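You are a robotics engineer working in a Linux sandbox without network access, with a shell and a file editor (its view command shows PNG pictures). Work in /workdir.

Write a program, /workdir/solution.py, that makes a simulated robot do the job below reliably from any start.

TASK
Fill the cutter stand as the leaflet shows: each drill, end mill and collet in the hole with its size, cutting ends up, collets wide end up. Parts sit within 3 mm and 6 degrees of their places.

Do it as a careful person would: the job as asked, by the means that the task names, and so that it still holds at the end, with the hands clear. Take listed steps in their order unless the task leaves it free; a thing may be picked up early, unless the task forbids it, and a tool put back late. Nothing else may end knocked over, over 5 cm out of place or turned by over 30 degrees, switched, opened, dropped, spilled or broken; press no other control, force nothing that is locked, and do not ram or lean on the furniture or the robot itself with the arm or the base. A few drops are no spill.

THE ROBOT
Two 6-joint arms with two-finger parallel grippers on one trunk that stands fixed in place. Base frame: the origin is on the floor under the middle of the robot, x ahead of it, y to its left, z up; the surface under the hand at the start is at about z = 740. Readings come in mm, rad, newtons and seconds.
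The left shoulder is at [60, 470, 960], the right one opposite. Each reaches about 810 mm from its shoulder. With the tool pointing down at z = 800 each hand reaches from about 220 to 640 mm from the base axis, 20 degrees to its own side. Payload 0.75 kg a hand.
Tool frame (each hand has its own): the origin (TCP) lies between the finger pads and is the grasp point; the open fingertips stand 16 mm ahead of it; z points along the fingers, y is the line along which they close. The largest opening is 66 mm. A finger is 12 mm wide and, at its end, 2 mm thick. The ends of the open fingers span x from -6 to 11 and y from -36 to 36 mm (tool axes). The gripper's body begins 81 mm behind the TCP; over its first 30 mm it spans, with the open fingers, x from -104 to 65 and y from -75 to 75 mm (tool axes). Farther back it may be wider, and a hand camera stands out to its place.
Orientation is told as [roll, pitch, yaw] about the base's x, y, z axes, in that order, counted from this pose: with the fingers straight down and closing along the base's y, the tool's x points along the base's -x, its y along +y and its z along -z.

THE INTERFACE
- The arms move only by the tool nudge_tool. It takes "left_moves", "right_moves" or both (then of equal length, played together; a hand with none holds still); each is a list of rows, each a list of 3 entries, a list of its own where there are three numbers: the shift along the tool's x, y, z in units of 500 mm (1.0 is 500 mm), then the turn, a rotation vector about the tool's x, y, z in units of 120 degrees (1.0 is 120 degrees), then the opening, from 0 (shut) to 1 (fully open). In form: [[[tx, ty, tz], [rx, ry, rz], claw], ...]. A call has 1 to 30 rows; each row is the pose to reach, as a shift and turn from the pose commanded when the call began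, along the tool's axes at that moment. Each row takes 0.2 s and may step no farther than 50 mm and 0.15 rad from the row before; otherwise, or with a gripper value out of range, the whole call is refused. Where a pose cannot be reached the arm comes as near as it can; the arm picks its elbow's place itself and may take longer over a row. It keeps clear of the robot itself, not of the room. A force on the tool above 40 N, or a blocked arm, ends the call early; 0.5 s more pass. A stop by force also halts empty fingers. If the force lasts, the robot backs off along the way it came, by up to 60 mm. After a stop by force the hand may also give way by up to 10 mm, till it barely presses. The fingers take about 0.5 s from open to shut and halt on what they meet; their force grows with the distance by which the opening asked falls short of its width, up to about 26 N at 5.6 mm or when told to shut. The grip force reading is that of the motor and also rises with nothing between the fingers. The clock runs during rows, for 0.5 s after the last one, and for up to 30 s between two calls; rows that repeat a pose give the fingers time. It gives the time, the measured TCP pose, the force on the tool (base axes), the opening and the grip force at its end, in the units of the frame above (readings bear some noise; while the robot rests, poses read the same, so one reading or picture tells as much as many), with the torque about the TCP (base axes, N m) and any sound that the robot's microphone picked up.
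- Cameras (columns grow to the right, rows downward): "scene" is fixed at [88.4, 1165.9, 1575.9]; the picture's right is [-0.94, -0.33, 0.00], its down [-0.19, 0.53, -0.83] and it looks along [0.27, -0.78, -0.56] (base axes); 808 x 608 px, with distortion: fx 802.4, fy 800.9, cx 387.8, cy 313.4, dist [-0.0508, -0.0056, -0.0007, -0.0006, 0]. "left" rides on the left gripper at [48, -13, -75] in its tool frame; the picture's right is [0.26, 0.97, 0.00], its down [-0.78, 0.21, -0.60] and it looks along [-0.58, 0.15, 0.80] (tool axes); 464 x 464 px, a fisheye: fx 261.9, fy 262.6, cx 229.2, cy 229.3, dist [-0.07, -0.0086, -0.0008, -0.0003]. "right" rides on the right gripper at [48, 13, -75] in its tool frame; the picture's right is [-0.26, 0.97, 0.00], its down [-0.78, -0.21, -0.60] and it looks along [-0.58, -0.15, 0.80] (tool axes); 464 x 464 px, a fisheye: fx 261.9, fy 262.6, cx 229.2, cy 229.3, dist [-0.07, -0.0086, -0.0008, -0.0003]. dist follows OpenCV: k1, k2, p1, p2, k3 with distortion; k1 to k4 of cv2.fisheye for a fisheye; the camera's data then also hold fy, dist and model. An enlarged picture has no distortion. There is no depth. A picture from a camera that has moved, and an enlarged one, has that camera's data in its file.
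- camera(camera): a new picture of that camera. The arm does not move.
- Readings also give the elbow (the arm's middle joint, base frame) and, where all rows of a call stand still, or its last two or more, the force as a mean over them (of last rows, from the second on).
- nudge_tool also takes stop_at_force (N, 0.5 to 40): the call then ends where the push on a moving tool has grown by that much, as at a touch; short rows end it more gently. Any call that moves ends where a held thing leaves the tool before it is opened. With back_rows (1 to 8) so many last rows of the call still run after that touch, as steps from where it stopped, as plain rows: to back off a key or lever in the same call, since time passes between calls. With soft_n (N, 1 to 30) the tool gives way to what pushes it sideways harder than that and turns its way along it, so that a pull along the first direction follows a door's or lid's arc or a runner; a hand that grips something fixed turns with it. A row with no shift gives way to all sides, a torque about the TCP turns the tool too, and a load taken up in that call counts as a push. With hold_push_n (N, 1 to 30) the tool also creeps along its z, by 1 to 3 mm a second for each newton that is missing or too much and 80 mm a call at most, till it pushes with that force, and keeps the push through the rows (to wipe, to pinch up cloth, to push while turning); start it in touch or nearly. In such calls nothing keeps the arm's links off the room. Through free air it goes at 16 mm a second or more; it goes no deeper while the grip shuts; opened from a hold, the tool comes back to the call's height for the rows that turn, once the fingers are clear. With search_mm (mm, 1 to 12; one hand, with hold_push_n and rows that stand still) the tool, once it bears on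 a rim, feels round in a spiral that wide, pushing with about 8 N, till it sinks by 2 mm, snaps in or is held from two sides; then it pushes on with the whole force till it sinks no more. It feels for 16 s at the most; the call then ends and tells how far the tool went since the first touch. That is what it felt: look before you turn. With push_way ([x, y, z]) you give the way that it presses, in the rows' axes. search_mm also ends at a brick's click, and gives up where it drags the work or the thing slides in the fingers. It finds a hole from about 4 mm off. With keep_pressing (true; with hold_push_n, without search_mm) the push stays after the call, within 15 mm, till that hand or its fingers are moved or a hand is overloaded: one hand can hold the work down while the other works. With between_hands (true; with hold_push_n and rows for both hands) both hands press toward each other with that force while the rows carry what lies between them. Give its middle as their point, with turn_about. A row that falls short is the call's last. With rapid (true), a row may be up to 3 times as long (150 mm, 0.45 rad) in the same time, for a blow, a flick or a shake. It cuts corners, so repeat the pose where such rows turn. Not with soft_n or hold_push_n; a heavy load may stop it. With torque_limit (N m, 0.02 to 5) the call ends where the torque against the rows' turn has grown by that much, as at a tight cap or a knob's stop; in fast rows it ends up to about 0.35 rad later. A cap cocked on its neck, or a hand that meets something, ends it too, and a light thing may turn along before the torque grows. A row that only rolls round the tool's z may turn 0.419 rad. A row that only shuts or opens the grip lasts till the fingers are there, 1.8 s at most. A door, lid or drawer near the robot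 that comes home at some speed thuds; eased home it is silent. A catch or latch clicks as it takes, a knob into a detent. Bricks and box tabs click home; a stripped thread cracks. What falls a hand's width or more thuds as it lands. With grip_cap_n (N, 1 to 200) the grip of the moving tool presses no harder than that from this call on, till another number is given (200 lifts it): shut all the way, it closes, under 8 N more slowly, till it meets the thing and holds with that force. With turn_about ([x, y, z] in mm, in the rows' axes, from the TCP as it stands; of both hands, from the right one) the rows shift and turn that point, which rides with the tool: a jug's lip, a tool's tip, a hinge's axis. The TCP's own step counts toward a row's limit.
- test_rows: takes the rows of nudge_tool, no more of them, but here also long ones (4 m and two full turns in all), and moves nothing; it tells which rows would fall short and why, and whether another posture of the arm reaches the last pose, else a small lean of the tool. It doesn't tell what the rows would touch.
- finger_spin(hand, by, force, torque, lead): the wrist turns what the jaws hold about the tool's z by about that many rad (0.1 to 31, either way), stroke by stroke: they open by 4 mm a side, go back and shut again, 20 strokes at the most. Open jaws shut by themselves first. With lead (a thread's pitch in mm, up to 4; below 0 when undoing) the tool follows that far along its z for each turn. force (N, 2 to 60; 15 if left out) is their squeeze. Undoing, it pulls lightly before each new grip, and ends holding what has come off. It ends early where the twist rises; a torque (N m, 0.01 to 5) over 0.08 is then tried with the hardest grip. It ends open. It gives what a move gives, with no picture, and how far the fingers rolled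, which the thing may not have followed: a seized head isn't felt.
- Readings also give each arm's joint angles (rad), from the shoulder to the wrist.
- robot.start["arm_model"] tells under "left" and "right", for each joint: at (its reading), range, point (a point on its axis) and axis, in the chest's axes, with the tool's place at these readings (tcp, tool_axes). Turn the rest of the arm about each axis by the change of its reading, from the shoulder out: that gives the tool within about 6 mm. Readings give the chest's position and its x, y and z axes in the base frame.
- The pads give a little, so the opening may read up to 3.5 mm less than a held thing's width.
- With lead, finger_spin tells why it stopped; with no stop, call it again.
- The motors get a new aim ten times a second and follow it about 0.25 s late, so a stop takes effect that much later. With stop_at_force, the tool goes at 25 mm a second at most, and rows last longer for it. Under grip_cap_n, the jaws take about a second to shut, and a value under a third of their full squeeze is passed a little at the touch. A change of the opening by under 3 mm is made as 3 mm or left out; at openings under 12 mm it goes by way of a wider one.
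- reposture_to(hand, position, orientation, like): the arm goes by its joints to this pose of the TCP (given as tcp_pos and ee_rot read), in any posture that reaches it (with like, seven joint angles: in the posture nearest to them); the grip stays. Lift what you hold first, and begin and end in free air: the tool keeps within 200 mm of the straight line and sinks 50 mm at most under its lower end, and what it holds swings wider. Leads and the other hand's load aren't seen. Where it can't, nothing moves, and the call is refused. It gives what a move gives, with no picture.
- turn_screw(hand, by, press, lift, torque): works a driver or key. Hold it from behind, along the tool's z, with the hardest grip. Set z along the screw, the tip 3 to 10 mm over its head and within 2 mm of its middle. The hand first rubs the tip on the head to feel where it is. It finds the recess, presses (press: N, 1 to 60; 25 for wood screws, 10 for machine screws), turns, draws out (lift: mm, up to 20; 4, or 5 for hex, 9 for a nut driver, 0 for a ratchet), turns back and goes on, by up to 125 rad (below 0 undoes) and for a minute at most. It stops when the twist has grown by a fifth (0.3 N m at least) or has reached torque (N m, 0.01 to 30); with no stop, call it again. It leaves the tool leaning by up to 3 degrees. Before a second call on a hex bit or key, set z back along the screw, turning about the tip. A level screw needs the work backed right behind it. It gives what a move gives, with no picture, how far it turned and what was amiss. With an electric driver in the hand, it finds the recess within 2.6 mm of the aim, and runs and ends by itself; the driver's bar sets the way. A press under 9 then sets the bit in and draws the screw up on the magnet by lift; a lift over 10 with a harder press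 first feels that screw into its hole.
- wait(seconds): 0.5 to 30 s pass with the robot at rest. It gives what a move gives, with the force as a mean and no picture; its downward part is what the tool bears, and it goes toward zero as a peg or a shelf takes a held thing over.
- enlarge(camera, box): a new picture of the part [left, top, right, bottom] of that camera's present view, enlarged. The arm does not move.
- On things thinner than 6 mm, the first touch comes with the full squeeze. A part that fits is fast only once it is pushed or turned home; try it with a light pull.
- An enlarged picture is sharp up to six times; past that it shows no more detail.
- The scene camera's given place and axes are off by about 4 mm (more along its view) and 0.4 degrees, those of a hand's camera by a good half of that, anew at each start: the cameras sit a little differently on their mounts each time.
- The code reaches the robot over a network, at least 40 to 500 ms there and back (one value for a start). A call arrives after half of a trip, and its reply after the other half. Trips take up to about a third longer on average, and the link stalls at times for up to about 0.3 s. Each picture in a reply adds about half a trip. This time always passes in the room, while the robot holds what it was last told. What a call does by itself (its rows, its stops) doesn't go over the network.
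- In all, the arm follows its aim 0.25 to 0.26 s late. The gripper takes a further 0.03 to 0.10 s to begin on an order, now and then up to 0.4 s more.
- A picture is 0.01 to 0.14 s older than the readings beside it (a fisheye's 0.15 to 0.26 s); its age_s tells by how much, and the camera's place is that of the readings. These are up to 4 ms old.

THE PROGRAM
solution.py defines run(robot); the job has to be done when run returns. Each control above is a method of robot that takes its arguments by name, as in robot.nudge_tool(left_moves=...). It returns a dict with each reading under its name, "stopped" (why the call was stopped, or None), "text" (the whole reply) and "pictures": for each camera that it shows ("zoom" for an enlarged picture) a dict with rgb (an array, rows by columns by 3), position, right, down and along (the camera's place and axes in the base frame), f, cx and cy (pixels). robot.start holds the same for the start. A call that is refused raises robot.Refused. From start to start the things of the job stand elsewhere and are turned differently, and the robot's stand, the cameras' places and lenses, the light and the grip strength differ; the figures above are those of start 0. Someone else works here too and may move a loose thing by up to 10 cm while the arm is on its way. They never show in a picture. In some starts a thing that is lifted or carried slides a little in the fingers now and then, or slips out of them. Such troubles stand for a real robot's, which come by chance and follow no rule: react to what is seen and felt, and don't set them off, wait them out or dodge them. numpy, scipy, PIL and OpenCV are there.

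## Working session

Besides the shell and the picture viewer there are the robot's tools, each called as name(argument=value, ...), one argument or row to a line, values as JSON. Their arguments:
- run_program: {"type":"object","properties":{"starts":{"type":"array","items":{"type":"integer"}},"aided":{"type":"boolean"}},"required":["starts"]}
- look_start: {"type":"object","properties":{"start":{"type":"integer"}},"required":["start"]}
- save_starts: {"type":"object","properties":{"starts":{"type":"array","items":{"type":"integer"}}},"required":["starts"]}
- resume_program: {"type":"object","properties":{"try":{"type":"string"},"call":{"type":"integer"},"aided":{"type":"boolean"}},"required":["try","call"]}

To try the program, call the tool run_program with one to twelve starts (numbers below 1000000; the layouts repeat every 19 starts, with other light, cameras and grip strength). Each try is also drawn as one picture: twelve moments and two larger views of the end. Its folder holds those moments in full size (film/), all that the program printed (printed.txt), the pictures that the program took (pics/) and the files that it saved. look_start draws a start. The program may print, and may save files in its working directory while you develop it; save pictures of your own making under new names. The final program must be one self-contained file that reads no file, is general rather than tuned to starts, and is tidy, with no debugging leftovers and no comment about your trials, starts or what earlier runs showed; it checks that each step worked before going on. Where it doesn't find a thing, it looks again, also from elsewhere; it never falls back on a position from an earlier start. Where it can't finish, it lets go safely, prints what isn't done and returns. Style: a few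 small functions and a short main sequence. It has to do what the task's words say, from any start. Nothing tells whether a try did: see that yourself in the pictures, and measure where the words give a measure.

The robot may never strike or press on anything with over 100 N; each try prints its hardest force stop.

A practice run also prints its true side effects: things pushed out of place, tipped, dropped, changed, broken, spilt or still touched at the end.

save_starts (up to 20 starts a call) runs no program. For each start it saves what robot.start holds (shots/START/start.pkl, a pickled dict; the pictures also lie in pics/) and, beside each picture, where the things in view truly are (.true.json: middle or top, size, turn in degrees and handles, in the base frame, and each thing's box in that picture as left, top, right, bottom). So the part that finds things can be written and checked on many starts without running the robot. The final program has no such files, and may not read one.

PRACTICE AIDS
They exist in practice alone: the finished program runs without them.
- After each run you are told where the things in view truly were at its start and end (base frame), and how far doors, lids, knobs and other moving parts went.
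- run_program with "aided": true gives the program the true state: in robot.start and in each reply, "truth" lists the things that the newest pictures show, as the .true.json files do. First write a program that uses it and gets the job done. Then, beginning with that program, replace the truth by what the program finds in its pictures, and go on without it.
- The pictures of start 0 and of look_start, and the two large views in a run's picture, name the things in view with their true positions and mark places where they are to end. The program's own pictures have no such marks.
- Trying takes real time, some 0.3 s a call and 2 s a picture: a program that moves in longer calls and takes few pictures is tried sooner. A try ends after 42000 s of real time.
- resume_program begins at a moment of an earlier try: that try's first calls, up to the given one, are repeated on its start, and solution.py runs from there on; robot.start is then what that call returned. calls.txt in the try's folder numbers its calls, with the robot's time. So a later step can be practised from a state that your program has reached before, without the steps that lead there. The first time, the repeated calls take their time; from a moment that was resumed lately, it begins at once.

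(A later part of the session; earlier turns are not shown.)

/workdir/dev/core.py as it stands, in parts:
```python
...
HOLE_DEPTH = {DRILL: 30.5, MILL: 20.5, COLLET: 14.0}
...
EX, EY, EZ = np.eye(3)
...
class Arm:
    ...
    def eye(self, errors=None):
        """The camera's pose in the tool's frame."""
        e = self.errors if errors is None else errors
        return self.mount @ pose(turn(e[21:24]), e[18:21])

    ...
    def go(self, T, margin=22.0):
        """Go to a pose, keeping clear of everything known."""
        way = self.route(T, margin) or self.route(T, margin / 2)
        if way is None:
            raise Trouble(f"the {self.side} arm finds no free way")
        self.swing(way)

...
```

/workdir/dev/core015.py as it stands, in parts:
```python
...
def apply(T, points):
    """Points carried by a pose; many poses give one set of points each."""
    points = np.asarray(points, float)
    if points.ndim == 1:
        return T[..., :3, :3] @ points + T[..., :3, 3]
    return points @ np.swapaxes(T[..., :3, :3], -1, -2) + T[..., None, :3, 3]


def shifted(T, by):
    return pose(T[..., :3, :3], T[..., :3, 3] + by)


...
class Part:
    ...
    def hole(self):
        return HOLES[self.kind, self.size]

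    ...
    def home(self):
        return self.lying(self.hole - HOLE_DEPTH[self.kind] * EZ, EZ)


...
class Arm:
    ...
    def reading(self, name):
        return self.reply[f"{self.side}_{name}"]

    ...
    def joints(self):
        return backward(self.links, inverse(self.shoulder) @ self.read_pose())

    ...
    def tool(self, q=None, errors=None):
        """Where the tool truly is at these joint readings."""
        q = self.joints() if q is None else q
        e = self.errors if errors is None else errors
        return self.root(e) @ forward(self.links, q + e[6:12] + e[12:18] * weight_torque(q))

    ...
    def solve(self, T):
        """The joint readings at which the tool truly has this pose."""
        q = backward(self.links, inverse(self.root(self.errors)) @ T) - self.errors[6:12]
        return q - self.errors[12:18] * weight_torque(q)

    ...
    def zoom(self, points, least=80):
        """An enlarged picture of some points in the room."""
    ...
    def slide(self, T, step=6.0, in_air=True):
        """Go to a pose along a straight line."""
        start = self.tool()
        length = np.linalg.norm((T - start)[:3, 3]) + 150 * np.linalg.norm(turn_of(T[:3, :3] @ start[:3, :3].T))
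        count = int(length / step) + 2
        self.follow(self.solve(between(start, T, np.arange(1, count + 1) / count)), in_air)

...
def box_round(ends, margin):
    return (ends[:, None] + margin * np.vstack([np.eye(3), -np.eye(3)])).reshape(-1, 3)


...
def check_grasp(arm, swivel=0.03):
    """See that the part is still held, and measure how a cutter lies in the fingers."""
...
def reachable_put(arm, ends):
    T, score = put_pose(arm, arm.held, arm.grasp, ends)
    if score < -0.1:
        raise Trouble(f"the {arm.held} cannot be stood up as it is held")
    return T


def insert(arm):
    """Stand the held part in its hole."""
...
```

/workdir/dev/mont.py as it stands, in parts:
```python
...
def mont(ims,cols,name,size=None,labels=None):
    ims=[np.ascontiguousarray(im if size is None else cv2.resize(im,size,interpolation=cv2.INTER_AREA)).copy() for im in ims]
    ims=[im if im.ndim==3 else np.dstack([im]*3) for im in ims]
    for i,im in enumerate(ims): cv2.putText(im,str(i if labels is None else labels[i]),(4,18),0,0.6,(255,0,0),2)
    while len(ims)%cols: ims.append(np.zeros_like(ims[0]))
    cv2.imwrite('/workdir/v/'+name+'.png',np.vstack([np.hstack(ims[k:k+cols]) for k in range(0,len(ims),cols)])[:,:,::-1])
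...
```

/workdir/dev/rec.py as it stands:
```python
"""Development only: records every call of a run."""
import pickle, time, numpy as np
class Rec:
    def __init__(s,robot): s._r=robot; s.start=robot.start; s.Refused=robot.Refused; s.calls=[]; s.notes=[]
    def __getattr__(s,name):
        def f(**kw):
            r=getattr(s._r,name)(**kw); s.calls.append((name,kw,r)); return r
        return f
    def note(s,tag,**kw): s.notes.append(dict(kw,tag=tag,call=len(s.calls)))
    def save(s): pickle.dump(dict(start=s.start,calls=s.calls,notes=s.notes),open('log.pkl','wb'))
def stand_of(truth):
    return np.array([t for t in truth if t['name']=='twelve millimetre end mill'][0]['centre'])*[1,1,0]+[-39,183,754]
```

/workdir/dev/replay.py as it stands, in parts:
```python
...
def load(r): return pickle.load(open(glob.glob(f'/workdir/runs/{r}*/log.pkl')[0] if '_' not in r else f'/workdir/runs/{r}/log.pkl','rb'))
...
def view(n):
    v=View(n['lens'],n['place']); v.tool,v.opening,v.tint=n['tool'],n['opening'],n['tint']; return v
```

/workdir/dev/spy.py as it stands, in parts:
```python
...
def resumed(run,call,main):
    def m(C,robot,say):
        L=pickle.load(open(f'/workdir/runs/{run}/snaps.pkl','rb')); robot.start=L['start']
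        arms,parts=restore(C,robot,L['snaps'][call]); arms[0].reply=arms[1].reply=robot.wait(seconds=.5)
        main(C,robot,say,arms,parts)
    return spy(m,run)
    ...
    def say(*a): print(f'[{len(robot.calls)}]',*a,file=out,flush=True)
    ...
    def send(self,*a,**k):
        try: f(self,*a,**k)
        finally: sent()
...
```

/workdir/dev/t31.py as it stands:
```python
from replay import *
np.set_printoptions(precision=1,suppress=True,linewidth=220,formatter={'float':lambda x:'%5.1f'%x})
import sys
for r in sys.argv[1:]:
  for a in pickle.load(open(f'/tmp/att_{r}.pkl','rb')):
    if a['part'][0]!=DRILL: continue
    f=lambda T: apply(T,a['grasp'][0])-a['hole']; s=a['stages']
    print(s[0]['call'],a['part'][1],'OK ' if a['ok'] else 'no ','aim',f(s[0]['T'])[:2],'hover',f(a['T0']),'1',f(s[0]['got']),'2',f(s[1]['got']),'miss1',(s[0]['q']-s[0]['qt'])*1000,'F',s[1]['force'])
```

View /workdir/runs/015_start0/film.png

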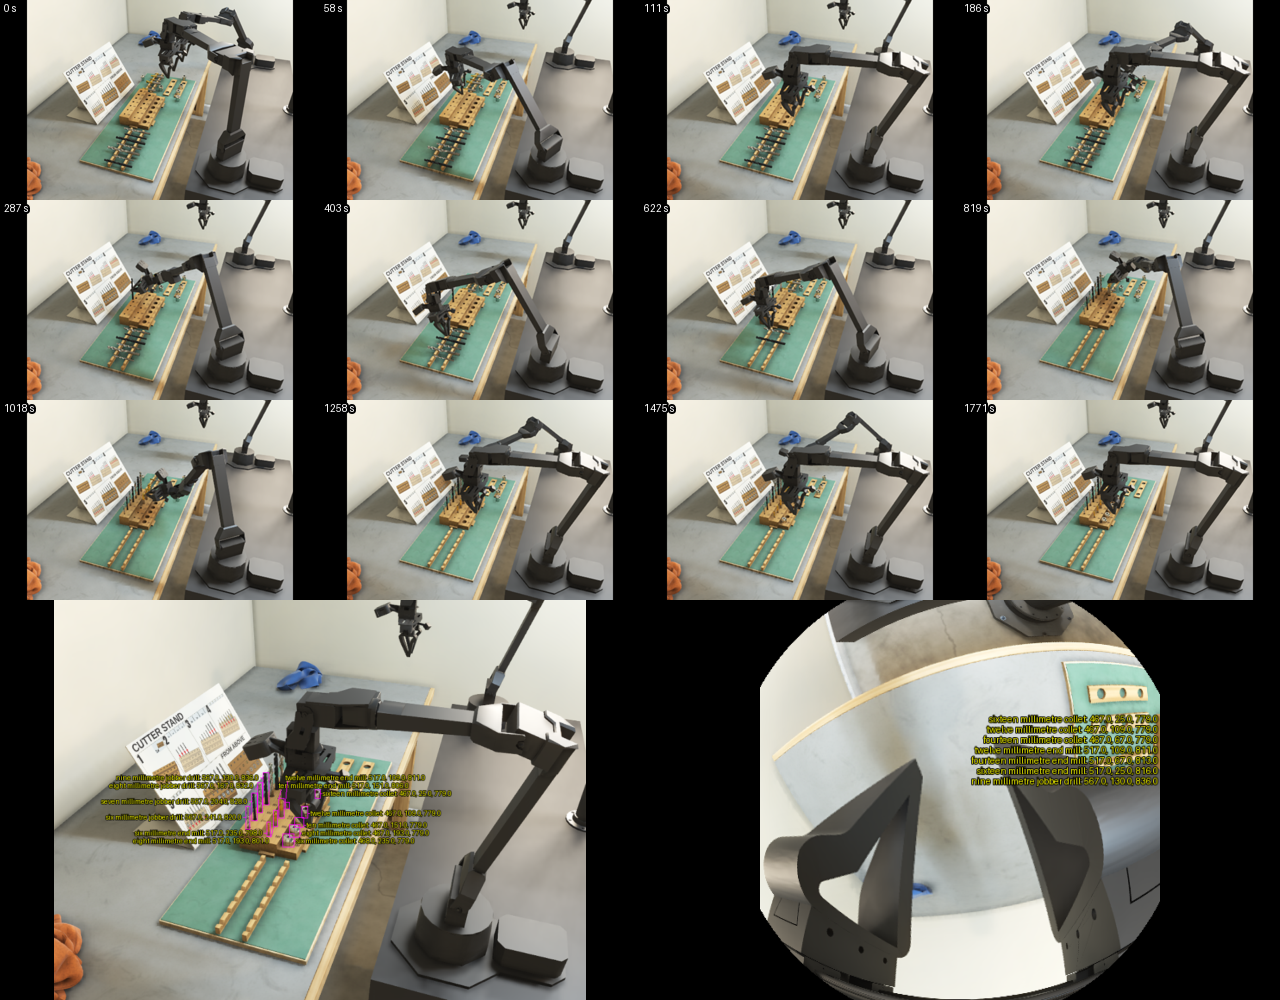

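```bash
cd /workdir/dev; ls /tmp/att_*; python3 t31.py 015_start4 2>&1 | head -50; cat t30.py | head -50
```

```text
/tmp/att_015_start0.pkl
/tmp/att_015_start14.pkl
/tmp/att_015_start4.pkl
/tmp/att_015_start7.pkl
149 9 OK  aim [  0.0  -0.0] hover [  4.5   1.2  13.5] 1 [  2.8   0.1   8.0] 2 [  0.9   0.4  -5.7] miss1 [  3.7  -1.2  -2.1   6.8  -2.6  -0.1] F [ -3.0   3.0   3.0]
172 8 no  aim [  0.0   0.0] hover [  0.5   1.6  12.0] 1 [  0.7  -0.4   5.8] 2 [  2.8  -2.8   0.0] miss1 [  1.9   1.2  -0.9   5.1  -2.0  -6.4] F [ -3.9   3.4   5.6]
178 8 no  aim [  0.0   0.0] hover [ -0.4   1.3   7.3] 1 [ -0.4  -1.1   5.2] 2 [  3.0  -3.8  -0.0] miss1 [  0.6   1.0  -0.3   6.3  -6.7   1.6] F [ -2.3   2.6   4.3]
184 8 no  aim [  1.3  -0.2] hover [  0.6   0.5   6.2] 1 [ -0.3   0.7   3.9] 2 [  3.4  -0.9  -1.2] miss1 [ -0.3   0.4   4.2  -1.5  -3.1   0.4] F [ -3.2   2.7   6.0]
190 8 no  aim [ -1.3   0.1] hover [ -1.6   1.5   8.0] 1 [ -0.1   1.2   6.0] 2 [  3.0  -3.4  -0.3] miss1 [  3.9  -0.6   2.2   6.5  -1.2  -7.7] F [  0.1  -0.2   2.3]
196 8 no  aim [  0.1   1.2] hover [  0.0  -0.7   8.1] 1 [  0.5  -1.9   8.1] 2 [  2.1  -2.1  -0.5] miss1 [ -3.0  -0.1  -7.4  -2.5   0.1   4.0] F [ -4.2   4.3   6.2]
202 8 no  aim [ -0.1  -1.2] hover [ -1.2   3.1   5.9] 1 [ -0.2  -1.8   5.7] 2 [  2.8  -3.7  -0.4] miss1 [ -1.4   2.0  -2.3  -0.1   0.3   7.9] F [ -4.5   5.3   5.2]
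208 8 no  aim [  2.5  -0.2] hover [ -0.5  -0.1   7.7] 1 [  2.9   0.7   6.1] 2 [  6.0  -2.5  -0.5] miss1 [  1.3  -0.4   4.8  11.2   2.1  -6.9] F [ -1.1  -0.1   3.7]
214 8 no  aim [ -2.5   0.2] hover [  1.7   0.3   7.6] 1 [ -1.2  -2.5   7.5] 2 [ -0.6   0.8  -2.2] miss1 [ -2.2   3.7 -12.1  -6.6   2.6   8.3] F [ -1.0   4.1   3.0]
225 8 no  aim [  0.0   0.0] hover [  0.9   1.2  12.1] 1 [  0.1   1.9   6.6] 2 [  2.1  -0.6  -1.7] miss1 [  2.8  -5.0   7.5   5.4  -2.2  -1.1] F [ -1.9   1.0   4.7]
231 8 no  aim [  0.0   0.0] hover [ -1.0   1.6   6.7] 1 [  0.5   1.2   0.9] 2 [  1.7  -0.7  -1.6] miss1 [  3.0  11.1  -4.9  -3.2  -4.3   6.9] F [ -1.7   2.0   2.1]
237 8 no  aim [  1.3   0.0] hover [ -1.4  -1.3   9.2] 1 [  1.5   1.2   6.4] 2 [  3.8  -3.1  -0.7] miss1 [  1.3  -2.3   7.2  11.4   0.9  -5.5] F [  0.2  -0.3   3.6]
243 8 no  aim [ -1.3   0.0] hover [  0.4   0.5   8.0] 1 [ -0.9  -2.2   8.5] 2 [  0.8  -2.3  -0.4] miss1 [ -1.0  -3.2  -5.4  -3.2  -2.6   7.4] F [ -2.2   3.5   5.9]
249 8 no  aim [  0.0   1.2] hover [ -1.9   0.3   7.9] 1 [ -0.8   0.7   5.6] 2 [  2.3  -0.5  -1.1] miss1 [ -0.8  -1.0   2.4   2.0  -3.1  -1.3] F [ -2.1   2.7   3.2]
255 8 no  aim [  0.0  -1.2] hover [ -0.7   1.3   8.4] 1 [  1.3  -2.8   8.3] 2 [  1.8  -3.4  -0.9] miss1 [  1.4  -2.3  -5.2   0.1  -3.5   5.0] F [ -0.2   1.2   3.8]
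261 8 no  aim [  2.5   0.0] hover [ -2.7   0.4   8.5] 1 [  1.5   1.0   6.6] 2 [  6.3  -0.3  -2.0] miss1 [ -2.6  -2.1   2.0  -6.3   5.7   3.7] F [ -2.6   5.3   5.3]
267 8 no  aim [ -2.5   0.2] hover [ -2.4   1.1   6.5] 1 [ -3.6   0.6   5.0] 2 [  0.8  -2.8  -0.8] miss1 [ -2.0   0.6   0.7  -6.4   0.3   1.2] F [ -2.4   3.7   5.7]
277 8 no  aim [  0.0   0.0] hover [  0.8  -0.3   7.8] 1 [  0.8   1.1   6.7] 2 [  3.1  -1.0  -1.9] miss1 [  2.0  -1.6   3.0   3.4   2.7  -7.0] F [ -1.5   0.8   3.8]
283 8 no  aim [  0.0   0.0] hover [ -2.8  -0.0  11.0] 1 [  0.9  -1.4   8.0] 2 [  2.3  -3.3  -0.5] miss1 [  0.6  -1.7  -2.1   5.3   0.5  -3.2] F [ -0.8   2.4   2.9]
289 8 no  aim [  1.3  -0.1] hover [  1.0   0.9   7.5] 1 [  1.5   1.7   5.4] 2 [  4.2  -1.8  -0.8] miss1 [  2.1  -0.6   2.7  -1.7   0.3  -0.1] F [  0.5  -2.4   1.5]
295 8 no  aim [ -1.3   0.1] hover [  1.3  -0.4   9.7] 1 [ -1.5  -1.0   4.5] 2 [ -0.0  -1.9  -1.4] miss1 [ -1.3   5.2  -2.5   3.1   1.2  -3.4] F [ -1.9   3.2   4.4]
301 8 no  aim [  0.1   1.2] hover [ -2.9   0.8  10.2] 1 [ -0.1   0.4   7.0] 2 [  1.6  -1.5  -1.1] miss1 [ -1.0  -2.7  -1.5  -2.9  -3.2   6.0] F [ -0.7   1.4   3.7]
307 8 no  aim [ -0.1  -1.2] hover [  0.6   0.4   9.7] 1 [ -0.7  -1.8   6.0] 2 [  2.3  -3.2  -1.2] miss1 [ -1.1  -0.7   1.2   2.1  -1.1   0.2] F [ -1.3   3.0   3.5]
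313 8 no  aim [  2.5  -0.2] hover [  0.2  -0.2   9.9] 1 [  2.5  -1.6   8.1] 2 [  5.3  -3.4  -1.3] miss1 [ -2.4  -1.6  -1.2   2.7   3.9   2.4] F [ -0.4   0.3   3.1]
319 8 no  aim [ -2.5   0.2] hover [  0.6  -0.1   9.4] 1 [ -1.5   1.0   5.6] 2 [ -0.1  -1.3  -1.1] miss1 [  2.8   1.6  -0.7   2.1  -0.2  -1.5] F [ -1.6   4.3   4.1]
330 8 OK  aim [  0.0   0.0] hover [  1.1   0.9  12.7] 1 [  0.4  -0.1   6.9] 2 [  2.1   0.2  -5.6] miss1 [ -0.3  -0.2  -0.4   2.0   2.8   1.9] F [  1.8  -1.4   0.5]
352 7 OK  aim [ -0.0   0.0] hover [  0.3   2.6  10.3] 1 [  0.7  -0.0   6.6] 2 [  0.1   0.7  -7.1] miss1 [ -0.6   0.8  -1.6   1.9   3.6   0.2] F [ -0.3   2.4  -0.1]
373 6 OK  aim [  0.0   0.0] hover [  2.5  -1.3  12.8] 1 [ -0.3   2.2   6.0] 2 [  2.2  -0.1  -6.5] miss1 [  2.5  -3.3   5.1   0.1   0.0  -0.1] F [  3.5  -3.2  -3.0]
394 12 no  aim [  0.0   0.0] hover [  1.8   3.1   7.6] 1 [  0.6   0.5   5.4] 2 [  1.3  -0.2  -3.0] miss1 [  0.4   1.4   0.6   4.5  -0.4  -0.1] F [ -1.1   2.5   1.6]
400 12 no  aim [ -0.0   0.0] hover [  0.2   0.9   5.0] 1 [ -0.8   0.1   6.6] 2 [  2.3  -0.3  -2.0] miss1 [ -1.7  -1.2  -0.4  -2.5   4.7   0.1] F [ -3.2   5.5   0.2]
406 12 no  aim [  1.3  -0.3] hover [ -1.4   1.1   4.4] 1 [  1.0   0.3   3.6] 2 [  2.5  -1.9  -0.7] miss1 [ -0.6   3.4   2.0   5.0  -0.2  -3.3] F [ -1.6   3.7   2.6]
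412 12 no  aim [ -1.3   0.3] hover [  0.7   1.7   5.2] 1 [ -2.0   0.8   3.9] 2 [  0.8  -1.1  -1.2] miss1 [  0.8   1.1   2.9  -3.7  -5.0   8.0] F [ -6.8  10.5   0.5]
418 12 no  aim [  0.3   1.2] hover [ -1.8   1.5   7.6] 1 [  1.4   1.4   7.9] 2 [  3.9   0.1  -0.8] miss1 [  2.4  -0.8  -7.3 -12.9   3.8  14.7] F [ -2.8   6.5   1.9]
424 12 no  aim [ -0.3  -1.2] hover [ -1.0   3.3   3.8] 1 [  2.0  -0.7   8.1] 2 [  1.6  -2.2  -0.8] miss1 [  3.1  -0.4  -5.4  -2.2   1.3   8.6] F [ -5.1   9.0   3.2]
430 12 OK  aim [  2.4  -0.6] hover [ -1.7   0.9   6.0] 1 [  2.0  -0.4   7.3] 2 [  3.9  -0.7  -6.8] miss1 [ -1.2  -4.5   5.8   6.6  -0.4  -5.1] F [ -5.1  11.2  -0.6]
451 11 OK  aim [  0.0   0.0] hover [ -0.1   0.3   9.9] 1 [  0.2  -0.6   6.1] 2 [  1.0  -0.2  -7.4] miss1 [  2.6  -1.5   0.8   3.1  -8.9   0.2] F [  2.7  -4.4  -0.1]
472 10 no  aim [  0.0   0.0] hover [  2.9   2.5   9.2] 1 [ -0.2  -0.5   5.7] 2 [  2.3  -1.8  -1.8] miss1 [ -1.0   1.6  -1.6  -0.5   1.2  -2.1] F [ -1.5   0.8   2.8]
478 10 OK  aim [  0.0   0.0] hover [ -1.1   0.3   7.8] 1 [  0.8   0.9   4.7] 2 [  1.1   0.9  -8.0] miss1 [  2.3   2.5  -2.0  -2.6  -1.3   5.6] F [ -1.1   1.9   0.3]
from replay import *
import sys
np.set_printoptions(precision=1,suppress=True,linewidth=220,sign=' ')
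rows=[]; 
eh=core.enter_hole; sl=core.Arm.slide; cur=[]
def slide(self,T,*a,**k):
    q0=self.joints(); lag=self.lag.copy(); sl(self,T,*a,**k)
    cur.append(dict(T=T,got=self.tool(),q0=q0,q=self.joints(),qt=self.solve(T),lag=lag,force=np.array(self.reading('wrist_force')),call=self.robot.i))
def enter(arm,H):
    cur.clear(); T0=arm.tool(); r=eh(arm,H); p=arm.held
    rows.append(dict(part=(p.kind,p.size),ok=r,T0=T0,stages=list(cur),grasp=arm.grasp,hole=p.hole,side=arm.side)); return r
core.Arm.slide=slide; core.enter_hole=enter
replay(sys.argv[1],2000)
pickle.dump(rows,open(f'/tmp/att_{sys.argv[1]}.pkl','wb'))
```

```bash
cd /workdir/dev; cat mont.py; cat > t32.py <<'E'
from replay import *
L=load('015_start4')
ims=[];lab=[]
for n in L['notes']:
    if n['tag']=='view' and n['call'] in (170,171,177,183,213,393,399):
        v=view(n); im=n['lens']['rgb'].copy()
        ims.append(im); lab.append(str(n['call']))
mont(ims,4,'a',380,lab)
E
python3 t32.py
```

```text
import cv2, numpy as np
def mont(ims,cols,name,size=None,labels=None):
    ims=[np.ascontiguousarray(im if size is None else cv2.resize(im,size,interpolation=cv2.INTER_AREA)).copy() for im in ims]
    ims=[im if im.ndim==3 else np.dstack([im]*3) for im in ims]
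    for i,im in enumerate(ims): cv2.putText(im,str(i if labels is None else labels[i]),(4,18),0,0.6,(255,0,0),2)
    while len(ims)%cols: ims.append(np.zeros_like(ims[0]))
    cv2.imwrite('/workdir/v/'+name+'.png',np.vstack([np.hstack(ims[k:k+cols]) for k in range(0,len(ims),cols)])[:,:,::-1])
def ortho(view,x0,x1,y0,y1,z,step=0.5,grid=20):
    from core import patch
    g=patch([(x0+x1)/2,(y0+y1)/2,z],int((x1-x0)/step),int((y1-y0)/step),step)
    im=(view.sample(g)*view.shows(g)[...,None]).astype(np.uint8).copy()
    if grid:
        ov=im.copy()
        for x in np.arange(np.ceil(x0/grid)*grid,x1,grid):
            r=int(round((x1-x)/step-.5)); cv2.line(ov,(0,r),(im.shape[1],r),(255,0,255),1); cv2.putText(im,'%d'%x,(0,r-2),0,.4,(255,255,0)); cv2.putText(ov,'%d'%x,(0,r-2),0,.4,(255,255,0))
        for y in np.arange(np.ceil(y0/grid)*grid,y1,grid):
            c=int(round((y1-y)/step-.5)); cv2.line(ov,(c,0),(c,im.shape[0]),(255,0,255),1); cv2.putText(im,'%d'%y,(c+1,im.shape[0]-4),0,.35,(255,255,0)); cv2.putText(ov,'%d'%y,(c+1,im.shape[0]-4),0,.35,(255,255,0))
        im=cv2.addWeighted(im,.7,ov,.3,0)
    return im
COL=[(220,0,0),(0,150,0),(0,0,230),(200,140,0),(160,0,200),(0,170,170)]
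def plot(series,w=300,h=380):
    im=np.full((h,w,3),255,np.uint8); X=np.concatenate([s[0] for s in series]); Y=np.concatenate([s[1] for s in series])
    fx=lambda x:(30+(x-X.min())/max(np.ptp(X),1e-9)*(w-40)); fy=lambda y:(h-20-(y-Y.min())/max(np.ptp(Y),1e-9)*(h-40))
    def ticks(A):
        st=10**np.floor(np.log10(max(np.ptp(A),1e-9)/2)); st*=5 if np.ptp(A)/st>12 else 1; return np.arange(np.ceil(A.min()/st)*st,A.max(),st)
    for t in ticks(X): cv2.line(im,(int(fx(t)),0),(int(fx(t)),h),(225,)*3); cv2.putText(im,'%g'%t,(int(fx(t))-8,h-5),0,.35,(0,0,0))
    for t in ticks(Y): cv2.line(im,(0,int(fy(t))),(w,int(fy(t))),(225,)*3); cv2.putText(im,'%g'%t,(0,int(fy(t))),0,.35,(0,0,0))
    for i,(x,y) in enumerate(series):
        P=np.c_[fx(np.asarray(x)),fy(np.asarray(y))].astype(np.int32); cv2.polylines(im,[P],False,COL[i%6],1,cv2.LINE_AA)
        for p in P: cv2.circle(im,tuple(int(v) for v in p),1,COL[i%6],-1)
    return imTraceback (most recent call last):
  File "/workdir/dev/t32.py", line 8, in <module>
    mont(ims,4,'a',380,lab)
    ~~~~^^^^^^^^^^^^^^^^^^^
  File "/workdir/dev/mont.py", line 3, in mont
    ims=[np.ascontiguousarray(im if size is None else cv2.resize(im,size,interpolation=cv2.INTER_AREA)).copy() for im in ims]
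                                                      ~~~~~~~~~~^^^^^^^^^^^^^^^^^^^^^^^^^^^^^^^^^^^^^^
cv2.error: OpenCV(4.12.0) :-1: error: (-5:Bad argument) in function 'resize'
> Overload resolution failed:
>  - Can't parse 'dsize'. Input argument doesn't provide sequence protocol
>  - Can't parse 'dsize'. Input argument doesn't provide sequence protocol
```

View /workdir/v/a.png

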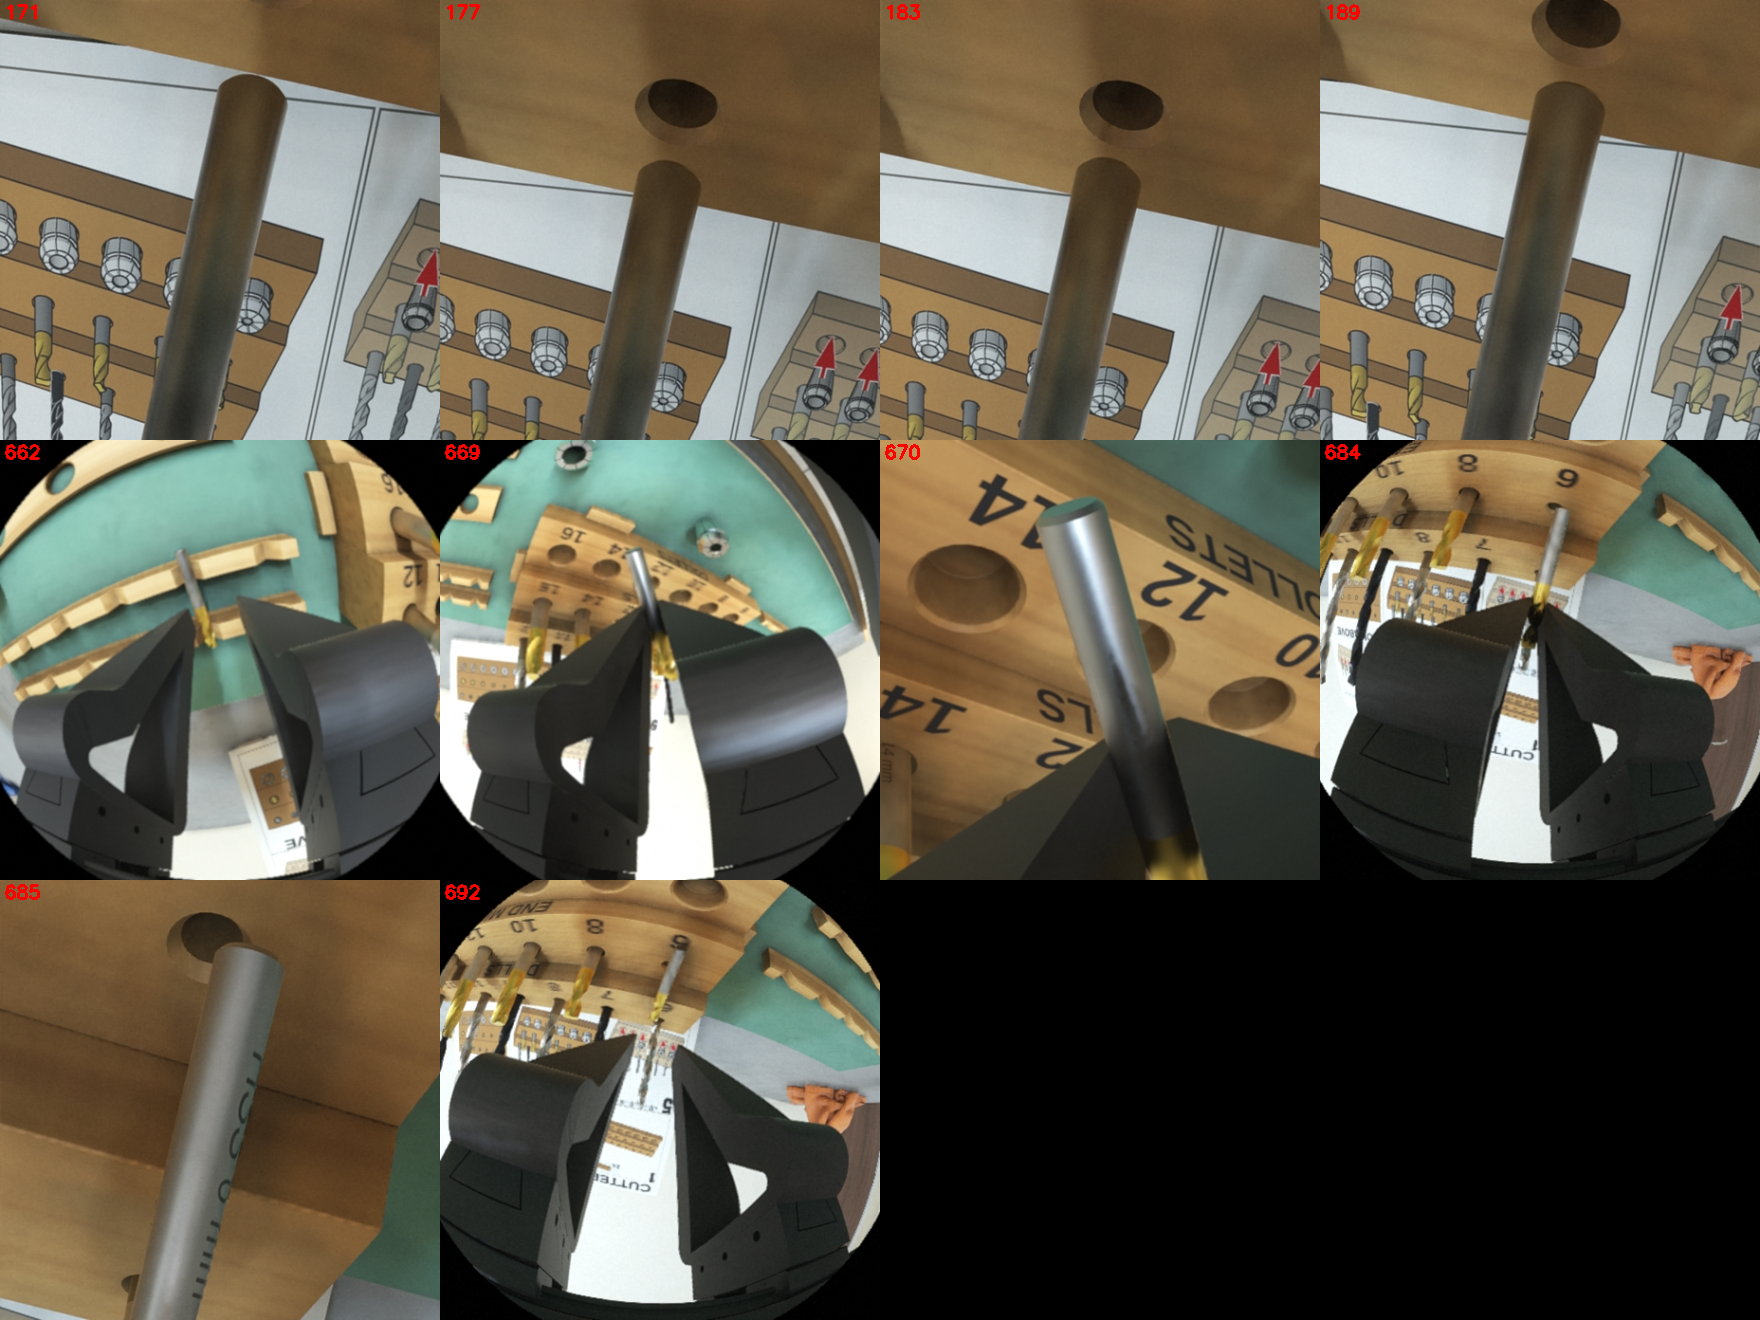

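```bash
cd /workdir; cat > dev/e1.py <<'E'
import numpy as np
def main(C,robot,say,arms,parts):
    from core import EZ,shifted,apply
    np.set_printoptions(precision=1,suppress=True,linewidth=220,formatter={'float':lambda x:'%5.1f'%x})
    arm=[a for a in arms if a.held][0]; part=arm.held; depth=C.HOLE_DEPTH[part.kind]
    arm.go(shifted(C.reachable_put(arm,part.home()),(depth+20)*EZ))
    C.check_grasp(arm)
    H=C.reachable_put(arm,part.home())
    foot=lambda q: apply(arm.tool(q),arm.grasp[0])-part.hole
    def jac(q): return np.array([(foot(q+d)-foot(q-d))/2e-4 for d in np.eye(6)*1e-4]).T
    say('J',jac(arm.joints())); say('lag',arm.lag.T*1000)
    def show(tag): 
        q=arm.joints(); say(tag,foot(q),'dq',(q-st['q'])*1000,'cmd-q',(arm.command-q)*1000,'F',np.array(arm.reading('wrist_force'))); st['q']=q
    st={'q':arm.joints()}
    for rep in range(3):
        arm.slide(shifted(H,(depth+24)*EZ),4); show('top')
        way=np.zeros(3)
        for k,z in enumerate([20,16,13,10,8,6,4,2,0.5,-1,-3,-5,-7]):
            q=arm.joints(); d=np.linalg.solve(jac(q)[:,:3],np.array([0,0,z])-foot(q))
            d=np.clip(d,-.02,.02)
            cmd=arm.command.copy()
            for j in range(3):
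                if j==0 and abs(d[j])<0.0006: continue
                s=np.sign(d[j])
                if s!=way[j]: cmd[j]=q[j]+d[j]-arm.lag[j,0]+s*arm.lag[j,1]*0.8; way[j]=s
                else: cmd[j]+=d[j]
            arm.send(list(np.linspace(arm.command,cmd,3)[1:])); show('z%5.1f'%z)
            if z in (8,) and rep==0:
                for _ in range(2): arm.reply=robot.wait(seconds=1); show('wait  ')
            if z in (2,-3): arm.zoom(C.box_round(part.hole[None],12),40)
        arm.slide(shifted(H,(depth+12)*EZ),4,in_air=False)
E
cat > solution.py <<'E'
import sys; sys.path.insert(0,'/workdir/dev')
from spy import resumed
import importlib,e1; importlib.reload(e1)
run=resumed('015_start4',165,e1.main)
E
```

```text
(no output)
```

resume_program(
  try="015_start4",
  call=165,
  aided=true,
)

```text
start 4: the program ran to its end; ended at 411 s after 59 calls; force stops 0; side effects: new drill is still touched; picture: runs/016_start4/film.png
truly, at the start (base frame, mm): six millimetre collet middle [316.0, -305.0, 771.0], turned 84.0 degrees; eight millimetre collet middle [269.0, -305.0, 771.0], turned -154.0 degrees; ten millimetre collet middle [516.0, 1.0, 771.0], turned -129.0 degrees; twelve millimetre collet middle [373.0, -290.0, 771.0], turned 144.0 degrees; fourteen millimetre collet middle [277.0, -56.0, 771.0], turned 151.0 degrees; sixteen millimetre collet middle [280.0, -195.0, 771.0], turned -90.0 degrees; six millimetre end mill middle [448.0, -143.0, 770.0], turned -90.0 degrees; eight millimetre end mill middle [448.0, -303.0, 772.0], turned -90.0 degrees; ten millimetre end mill middle [448.0, -223.0, 773.0], turned -90.0 degrees; twelve millimetre end mill middle [448.0, -103.0, 774.0], turned -90.0 degrees; fourteen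 millimetre end mill middle [448.0, -263.0, 776.0], turned -90.0 degrees; sixteen millimetre end mill middle [448.0, -183.0, 777.0], turned -90.0 degrees; six millimetre jobber drill middle [364.0, 433.0, 770.0], turned -90.0 degrees; seven millimetre jobber drill middle [369.0, 293.0, 771.0], turned -90.0 degrees; eight millimetre jobber drill middle [372.0, 363.0, 772.0], turned -90.0 degrees; nine millimetre jobber drill middle [374.0, 468.0, 772.0], turned -90.0 degrees
truly, at the end (base frame, mm): six millimetre collet middle [316.0, -305.0, 771.0], turned 84.0 degrees; eight millimetre collet middle [269.0, -305.0, 771.0], turned -154.0 degrees; ten millimetre collet middle [293.0, 71.0, 771.0], turned -129.0 degrees; twelve millimetre collet middle [373.0, -290.0, 771.0], turned 144.0 degrees; fourteen millimetre collet middle [277.0, -56.0, 771.0], turned 151.0 degrees; sixteen millimetre collet middle [280.0, -195.0, 771.0], turned -90.0 degrees; six millimetre end mill middle [448.0, -143.0, 770.0], turned -90.0 degrees; eight millimetre end mill middle [448.0, -303.0, 772.0], turned -90.0 degrees; ten millimetre end mill middle [448.0, -223.0, 773.0], turned -90.0 degrees; twelve millimetre end mill middle [448.0, -103.0, 774.0], turned -90.0 degrees; fourteen millimetre end mill middle [448.0, -263.0, 776.0], turned -90.0 degrees; sixteen millimetre end mill middle [448.0, -183.0, 777.0], turned -90.0 degrees; six millimetre jobber drill middle [365.0, 433.0, 770.0], turned -90.0 degrees; seven millimetre jobber drill middle [369.0, 293.0, 771.0], turned -90.0 degrees; eight millimetre jobber drill middle [468.0, 114.0, 877.0], turned -101.0 degrees; nine millimetre jobber drill middle [467.0, 80.0, 836.0], turned -89.0 degrees
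```

```bash
cd /workdir; cat runs/016_start4/out.txt
```

```text
[6]   held l [0.88, 0.94, 0.78, 0.9] foot moved [ -0.2  -0.0   0.9] gap 6.8 err [  1.3  -1.1   0.8] dtilt -1
[6] J [[349.2 -81.2 -222.0  58.7 132.5   8.6]
 [410.6 115.3 307.7 -74.6 149.8  48.3]
 [  2.3 -525.5 -334.4  84.9 125.3   0.1]]
[6] lag [[ -0.4   2.9   3.1  -2.1   2.2   1.5]
 [  3.9   6.6   4.0   3.9   2.8   4.7]]
[7] top [ -1.4   1.0  18.9] dq [ -0.6  -8.4  -6.6 -44.2 -13.7  45.4] cmd-q [  1.0 -11.3  -4.7   2.6  -1.7   1.1] F [ -1.1   0.7  -3.1]
[8] z 20.0 [  0.3  -0.6  21.1] dq [  0.4   0.4  -8.2  -4.3  -0.2   7.9] cmd-q [  4.0  -0.6  -3.9   6.9  -1.5  -6.8] F [ -4.1   5.8   0.7]
[9] z 16.0 [  0.8  -0.4  19.0] dq [  0.2   6.2   0.0   8.4   3.5 -11.0] cmd-q [  3.8   4.3  -6.1  -1.5  -5.0   4.2] F [ -4.7   6.2   3.0]
[10] z 13.0 [ -0.2   0.0  13.1] dq [  1.0  10.6  -0.2   3.5  -5.7  -0.7] cmd-q [ -4.5   6.6  -8.3  -5.0   0.7   4.9] F [ -3.7   4.5   3.7]
[11] z 10.0 [ -0.3   1.3   8.3] dq [  0.3  10.8  -2.3  -1.6   2.1   2.8] cmd-q [ -4.8   3.9  -9.5  -3.4  -1.4   2.2] F [ -3.2   6.7   4.0]
[12] z  8.0 [  1.1  -1.3   9.0] dq [ -1.0   4.7  -9.9  -3.3   1.3  -0.6] cmd-q [ -4.7   2.3  -3.7  -0.1  -2.6   2.8] F [ -3.8   7.4   3.0]
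[13] wait   [  1.2  -1.5   9.1] dq [ -0.6   0.7  -2.7  -5.9   0.8   4.3] cmd-q [ -4.1   1.6  -1.0   5.8  -3.4  -1.5] F [ -4.3   8.5   3.1]
[14] wait   [  1.3  -1.8   9.2] dq [  0.2  -0.1  -0.3   0.8  -0.9  -0.3] cmd-q [ -4.3   1.7  -0.7   5.0  -2.5  -1.2] F [ -2.8   5.8   1.6]
[15] z  6.0 [  2.1  -2.9   9.8] dq [ -0.4   1.6   0.5  16.4   2.2  -9.7] cmd-q [ -3.9   3.3   3.2 -11.4  -4.6   8.4] F [  1.4  -1.5   2.5]
[16] z  4.0 [  0.2  -0.0   5.7] dq [  0.4   3.0   3.8 -12.8  -1.8   9.8] cmd-q [ -4.3   7.1   6.1   1.4  -2.8  -1.4] F [  1.2  -2.2   3.6]
[17] z  2.0 [ -0.2   0.5   2.8] dq [ -0.8   6.7  -4.0  -8.8   0.1  12.6] cmd-q [ -3.5   9.3  -6.2  10.2  -2.9 -13.9] F [ -4.5   7.1   2.6]
[19] z  0.5 [  0.5  -0.9  -0.1] dq [  0.1  10.0  -7.7   0.8  -1.6  -0.0] cmd-q [ -3.7   6.1  -2.4   9.5  -1.3 -13.9] F [ -4.9   6.5   3.4]
[20] z -1.0 [  0.9  -1.8   0.7] dq [  0.3  -0.7   0.2   7.4  -1.1  -5.0] cmd-q [ -3.9   6.9   1.7   2.1  -0.2  -8.9] F [ -0.4   0.1   3.9]
[21] z -3.0 [  1.3  -2.1  -0.2] dq [ -0.5   4.0  -0.9   6.8   2.8  -7.2] cmd-q [ -3.5   8.2   5.4  -4.7  -3.0  -1.7] F [ -1.4   2.5   5.1]
[23] z -5.0 [  1.4  -2.1  -0.3] dq [ -0.2   0.7  -1.9  -4.5   0.2   5.6] cmd-q [ -3.3  14.4  10.9  -0.2  -3.2  -7.4] F [ -1.3   2.8   7.8]
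[24] z -7.0 [  2.3  -2.3  -0.7] dq [ -2.0   5.1  -1.5  11.4   7.7   0.9] cmd-q [ -1.3  20.8  14.1 -11.6 -10.9  -8.2] F [ -4.0   5.9  13.7]
[26] top [  0.8  -0.2  21.7] dq [  5.1 -65.3  28.0 -16.6 -11.8  -1.8] cmd-q [ -1.3 -14.0   1.7   5.1   1.2  -5.3] F [  2.0  -1.0  -5.5]
[27] z 20.0 [  0.5  -1.1  21.8] dq [ -0.4  -0.4   1.4   7.3  -2.5  -5.9] cmd-q [ -4.5  -1.1   1.7  -2.2   3.7   0.5] F [ -0.4   0.7   0.1]
[28] z 16.0 [  0.6   0.5  19.2] dq [ -0.1   5.9  -1.6  -6.5   4.3   8.1] cmd-q [ -4.4   4.7  -4.7   4.3  -0.6  -7.6] F [ -2.5   5.0   3.3]
[29] z 13.0 [ -0.3   0.7  12.3] dq [ -2.3  16.0  -0.8   9.6   4.2 -10.2] cmd-q [ -3.5   3.7  -9.2  -5.2  -4.8   2.7] F [ -4.1   5.8   3.9]
[30] z 10.0 [ -0.4  -0.4   9.8] dq [ -0.4   6.9  -3.2   3.5  -1.8  -4.5] cmd-q [ -3.1   4.2 -10.6  -8.8  -3.0   7.2] F [ -4.6   6.3   2.8]
[31] z  8.0 [ -0.0  -1.0   9.8] dq [ -0.2   1.9  -3.8  -4.8   0.3   2.2] cmd-q [  3.9   7.0  -8.7  -4.0  -3.3   5.0] F [ -4.1   5.0   3.1]
[32] z  6.0 [  0.0  -0.1   5.3] dq [  0.8  10.2  -1.0   6.0   0.6  -1.5] cmd-q [  4.1   4.8  -9.2 -10.0  -4.0   6.5] F [ -5.4   4.5   3.9]
[33] z  4.0 [  0.6  -0.5   4.0] dq [  1.6   3.9  -7.2 -13.5  -3.6   6.5] cmd-q [  2.6   4.0  -3.0   3.6  -0.4   0.1] F [ -4.9   4.2   3.9]
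[34] z  2.0 [  0.6  -1.3   3.8] dq [  0.4   0.5   0.7   8.7  -3.9  -2.6] cmd-q [  2.1   7.0   1.8  -5.1   3.5   2.6] F [ -0.2  -0.6   2.8]
[36] z  0.5 [ -0.6   0.8  -0.8] dq [ -0.1   7.3   0.5  -9.0   1.4   5.0] cmd-q [  2.8   5.2   2.6   3.9   2.1  -2.4] F [ -3.7   4.5   2.9]
[37] z -1.0 [  1.3  -0.7   0.9] dq [  0.4   1.6  -5.5   6.5   1.6   1.8] cmd-q [  2.5   6.2  -3.3  -2.6   0.5  -4.2] F [ -3.4   2.7   3.5]
[38] z -3.0 [  1.5   0.5  -1.9] dq [  0.7   6.3  -1.0  -1.3   3.2  -3.1] cmd-q [ -5.7   6.6   3.9  -1.3  -2.6  -1.1] F [ -1.3   1.1   5.5]
[40] z -5.0 [  0.6   0.9  -5.8] dq [ -1.8   8.9  -2.7  -5.9   2.9  -1.7] cmd-q [ -6.8   4.0  -2.9   4.5  -5.5   0.6] F [ -3.3   7.4   3.2]
[41] z -7.0 [  0.9   1.0  -6.6] dq [  0.9   2.2  -2.3  -2.6  -1.2   2.3] cmd-q [ -9.7   5.0  -2.3   7.1  -4.3  -1.7] F [ -2.7   4.5   3.1]
[43] top [  0.1  -1.8  24.0] dq [ -2.2 -75.7  26.8   2.1  -5.4   1.0] cmd-q [  0.2 -12.4   3.6   5.9   2.1  -4.2] F [  2.7  -4.0  -5.0]
[44] z 20.0 [  0.5  -2.3  24.3] dq [  0.1   0.3   1.3   9.8   0.8  -7.5] cmd-q [  4.8   1.6   3.6  -3.9   1.3   3.3] F [ -0.8   1.1   1.7]
[45] z 16.0 [ -0.2   1.0  17.2] dq [  1.7  12.3  -0.9 -12.3   1.2  10.3] cmd-q [  4.8   5.5  -3.3   8.4   0.2  -7.0] F [ -6.3   6.4   2.5]
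[46] z 13.0 [  0.9   0.3  13.5] dq [  1.0  12.2  -8.4   0.5  -0.8   3.6] cmd-q [ -5.2   5.7  -1.9   8.0   0.9 -10.6] F [ -3.6   6.0   2.0]
[47] z 10.0 [  0.8   0.0   8.1] dq [ -0.5  13.5  -0.8  14.9   1.5 -14.2] cmd-q [ -6.6  -0.1  -2.7  -7.0  -0.6   3.5] F [ -4.4   4.9   4.0]
[48] z  8.0 [ -1.3   0.9   7.0] dq [ -3.3  -0.9   0.1 -20.4   1.2  15.4] cmd-q [ -4.5 -17.2   5.7  13.4  -1.8 -11.8] F [  1.0  -0.9  -4.3]
[49] z  6.0 [ -0.0  -1.5   9.1] dq [ -0.8   0.5  -4.7   8.9   0.3  -3.9] cmd-q [  4.7   0.8  -5.5   4.6  -2.0  -7.9] F [ -4.1   5.8   2.9]
[50] z  4.0 [  0.3  -1.5   6.3] dq [  1.5   6.4  -2.6   0.5  -2.5  -2.9] cmd-q [  4.9   4.9  -4.3   4.1   0.5  -5.0] F [ -6.1   6.9   3.6]
[51] z  2.0 [  0.3  -0.2   3.2] dq [  0.3   6.9  -0.1   1.5   3.5  -1.7] cmd-q [  5.8   6.2  -4.4   2.6  -3.0  -3.3] F [ -3.3   3.5   4.3]
[53] z  0.5 [  0.8   0.3  -0.0] dq [  2.9   7.1  -3.6  -1.6  -5.0   3.7] cmd-q [  2.9   5.3  -2.3   4.2   1.9  -6.9] F [ -6.7   6.7   2.5]
[54] z -1.0 [  0.5   1.2  -1.9] dq [ -1.0   4.4   0.4   0.0   4.5  -2.0] cmd-q [ -4.0   2.5   3.8   4.2  -2.6  -5.0] F [ -0.5   2.7   3.2]
[55] z -3.0 [  1.0   0.8  -2.0] dq [ -0.3   2.1  -2.1   1.6   1.7  -0.2] cmd-q [ -5.8   3.9  -4.0   2.6  -4.3  -4.8] F [ -2.6   4.3   4.0]
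[57] z -5.0 [  1.0   0.8  -5.6] dq [  0.5   8.6  -2.5   3.4  -1.1  -3.8] cmd-q [ -8.9   2.3  -3.8  -0.8  -3.2  -0.9] F [ -6.1   9.5   4.7]
[58] z -7.0 [  1.0   0.8  -6.3] dq [ -0.4   2.0  -1.5  -2.4   0.5   2.3] cmd-q [-11.0   3.4  -2.9   1.5  -3.7  -3.2] F [ -4.6   8.4   3.9]
[59] real time 83
```

```bash
cd /workdir/dev; cat > t33.py <<'E'
from replay import *
L=load('016_start4')
np.set_printoptions(precision=1,suppress=True,linewidth=220,formatter={'float':lambda x:'%6.1f'%x})
print(L['calls'][9][2]['text']); print(L['calls'][9][1])
for i in range(6,24):
    n,kw,r=L['calls'][i]
    print(i+1,n[:5],'%.1f'%r.get('t',0) if 't' in r else '',np.array(r.get('left_joint angles',[0]))*1000,np.array(r.get('left_tcp_pos',[0])),np.array(r.get('left_ee_rot',[0]))*1000,np.array(r.get('left_elbow',[0])))
E
python3 t33.py
```

```text
t: 358.3
left_tcp_pos: [466.9, 133.4, 875.7]
left_ee_rot: [-0.133, -1.032, 0.028]
left_wrist_force: [-3.7, 4.5, 3.7]
left_wrist_torque: [-0.01, -0.05, 0.15]
left_finger_gap: 6.8
left_grip_force: 28.1
left_joint angles: [0.927, 0.48, 0.0, 1.922, -1.728, 0.675, 2.334]
left_elbow: [175.1, 317.0, 1198.9]
right_tcp_pos: [330.2, -468.1, 1051.0]
right_ee_rot: [0.007, -0.007, 0.004]
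right_wrist_force: [1.8, 0.5, 0.6]
right_wrist_torque: [-0.01, 0.03, -0.07]
right_finger_gap: 34.2
right_grip_force: 0.0
right_joint angles: [0.002, -0.297, 0.0, 1.913, 0.007, 1.52, -0.002]
right_elbow: [29.0, -470.0, 1263.9]
left joints allow a turn about the tool's z of: [5.411, -0.698]
chest position: [0.0, -0.0, 960.0]
chest axes: [[1.0, 0.0, 0.0], [0.0, 1.0, 0.0], [0.0, 0.0, 1.0]]
{'left_moves': [[[0.006448697965734027, -0.0025319991778881105, 0.0009715130404932779], [0.0004581525933439173, 0.001790556205944494, 0.0024336741325940007], 0.0], [[0.012913173746556851, -0.005029162961493625, 0.0019148275848052663], [0.0009136479087057769, 0.0035742646012829186, 0.004872869386660759], 0.0]]}
7 nudge 355.4 [ 929.0  463.0    0.0 1929.0 -1719.0  677.0 2328.0] [ 465.5  134.8  881.4] [-145.0 -1035.0   42.0] [ 171.9  319.9 1201.9]
8 nudge 356.3 [ 929.0  463.0    0.0 1923.0 -1723.0  677.0 2327.0] [ 467.0  133.2  883.5] [-148.0 -1038.0   44.0] [ 171.9  319.9 1201.9]
9 nudge 357.3 [ 927.0  468.0    0.0 1923.0 -1730.0  679.0 2335.0] [ 467.4  133.5  881.4] [-148.0 -1040.0   46.0] [ 173.0  319.0 1201.0]
10 nudge 358.3 [ 927.0  480.0    0.0 1922.0 -1728.0  675.0 2334.0] [ 466.9  133.4  875.7] [-133.0 -1032.0   28.0] [ 175.1  317.0 1198.9]
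11 nudge 359.3 [ 927.0  490.0    0.0 1918.0 -1724.0  679.0 2330.0] [ 467.0  134.1  871.0] [-115.0 -1028.0   14.0] [ 176.0  314.8 1197.0]
12 nudge 360.2 [ 929.0  496.0    0.0 1908.0 -1723.0  679.0 2330.0] [ 468.3  131.9  871.6] [-126.0 -1030.0   26.0] [ 176.8  314.0 1196.2]
13 wait 361.8 [ 929.0  496.0    0.0 1908.0 -1721.0  679.0 2330.0] [ 468.4  131.6  871.7] [-126.0 -1029.0   28.0] [ 176.8  314.0 1196.2]
14 wait 363.4 [ 929.0  496.0    0.0 1906.0 -1721.0  679.0 2330.0] [ 468.5  131.4  871.8] [-127.0 -1029.0   28.0] [ 176.8  314.0 1196.2]
15 nudge 364.3 [ 929.0  497.0    0.0 1906.0 -1735.0  679.0 2337.0] [ 469.0  130.4  872.4] [-126.0 -1037.0   21.0] [ 177.0  314.0 1194.9]
16 nudge 365.3 [ 929.0  501.0    0.0 1909.0 -1723.0  679.0 2327.0] [ 467.6  132.6  868.4] [-110.0 -1026.0   11.0] [ 177.9  313.0 1195.2]
17 nudge 366.3 [ 929.0  506.0    0.0 1908.0 -1716.0  679.0 2316.0] [ 467.4  132.5  865.5] [ -92.0 -1021.0   -5.0] [ 178.0  312.3 1193.1]
18 enlar  [0] [0] [0] [0]
19 nudge 367.4 [ 929.0  517.0    0.0 1899.0 -1716.0  677.0 2316.0] [ 468.3  131.0  862.7] [ -89.0 -1019.0   -9.0] [ 180.1  309.8 1190.9]
20 nudge 368.3 [ 929.0  517.0    0.0 1899.0 -1724.0  679.0 2323.0] [ 468.6  130.3  863.5] [ -93.0 -1022.0   -9.0] [ 180.1  309.8 1190.9]
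21 nudge 369.3 [ 929.0  520.0    0.0 1899.0 -1730.0  679.0 2328.0] [ 468.9  130.0  862.6] [ -93.0 -1025.0   -9.0] [ 179.9  309.0 1191.1]
22 enlar  [0] [0] [0] [0]
23 nudge 370.4 [ 929.0  522.0    0.0 1897.0 -1728.0  681.0 2325.0] [ 469.0  129.9  862.5] [ -89.0 -1024.0  -12.0] [ 179.9  309.0 1191.1]
24 nudge 371.4 [ 932.0  527.0    0.0 1894.0 -1733.0  688.0 2320.0] [ 469.4  129.2  862.1] [ -68.0 -1033.0  -36.0] [ 181.1  308.0 1188.9]
```

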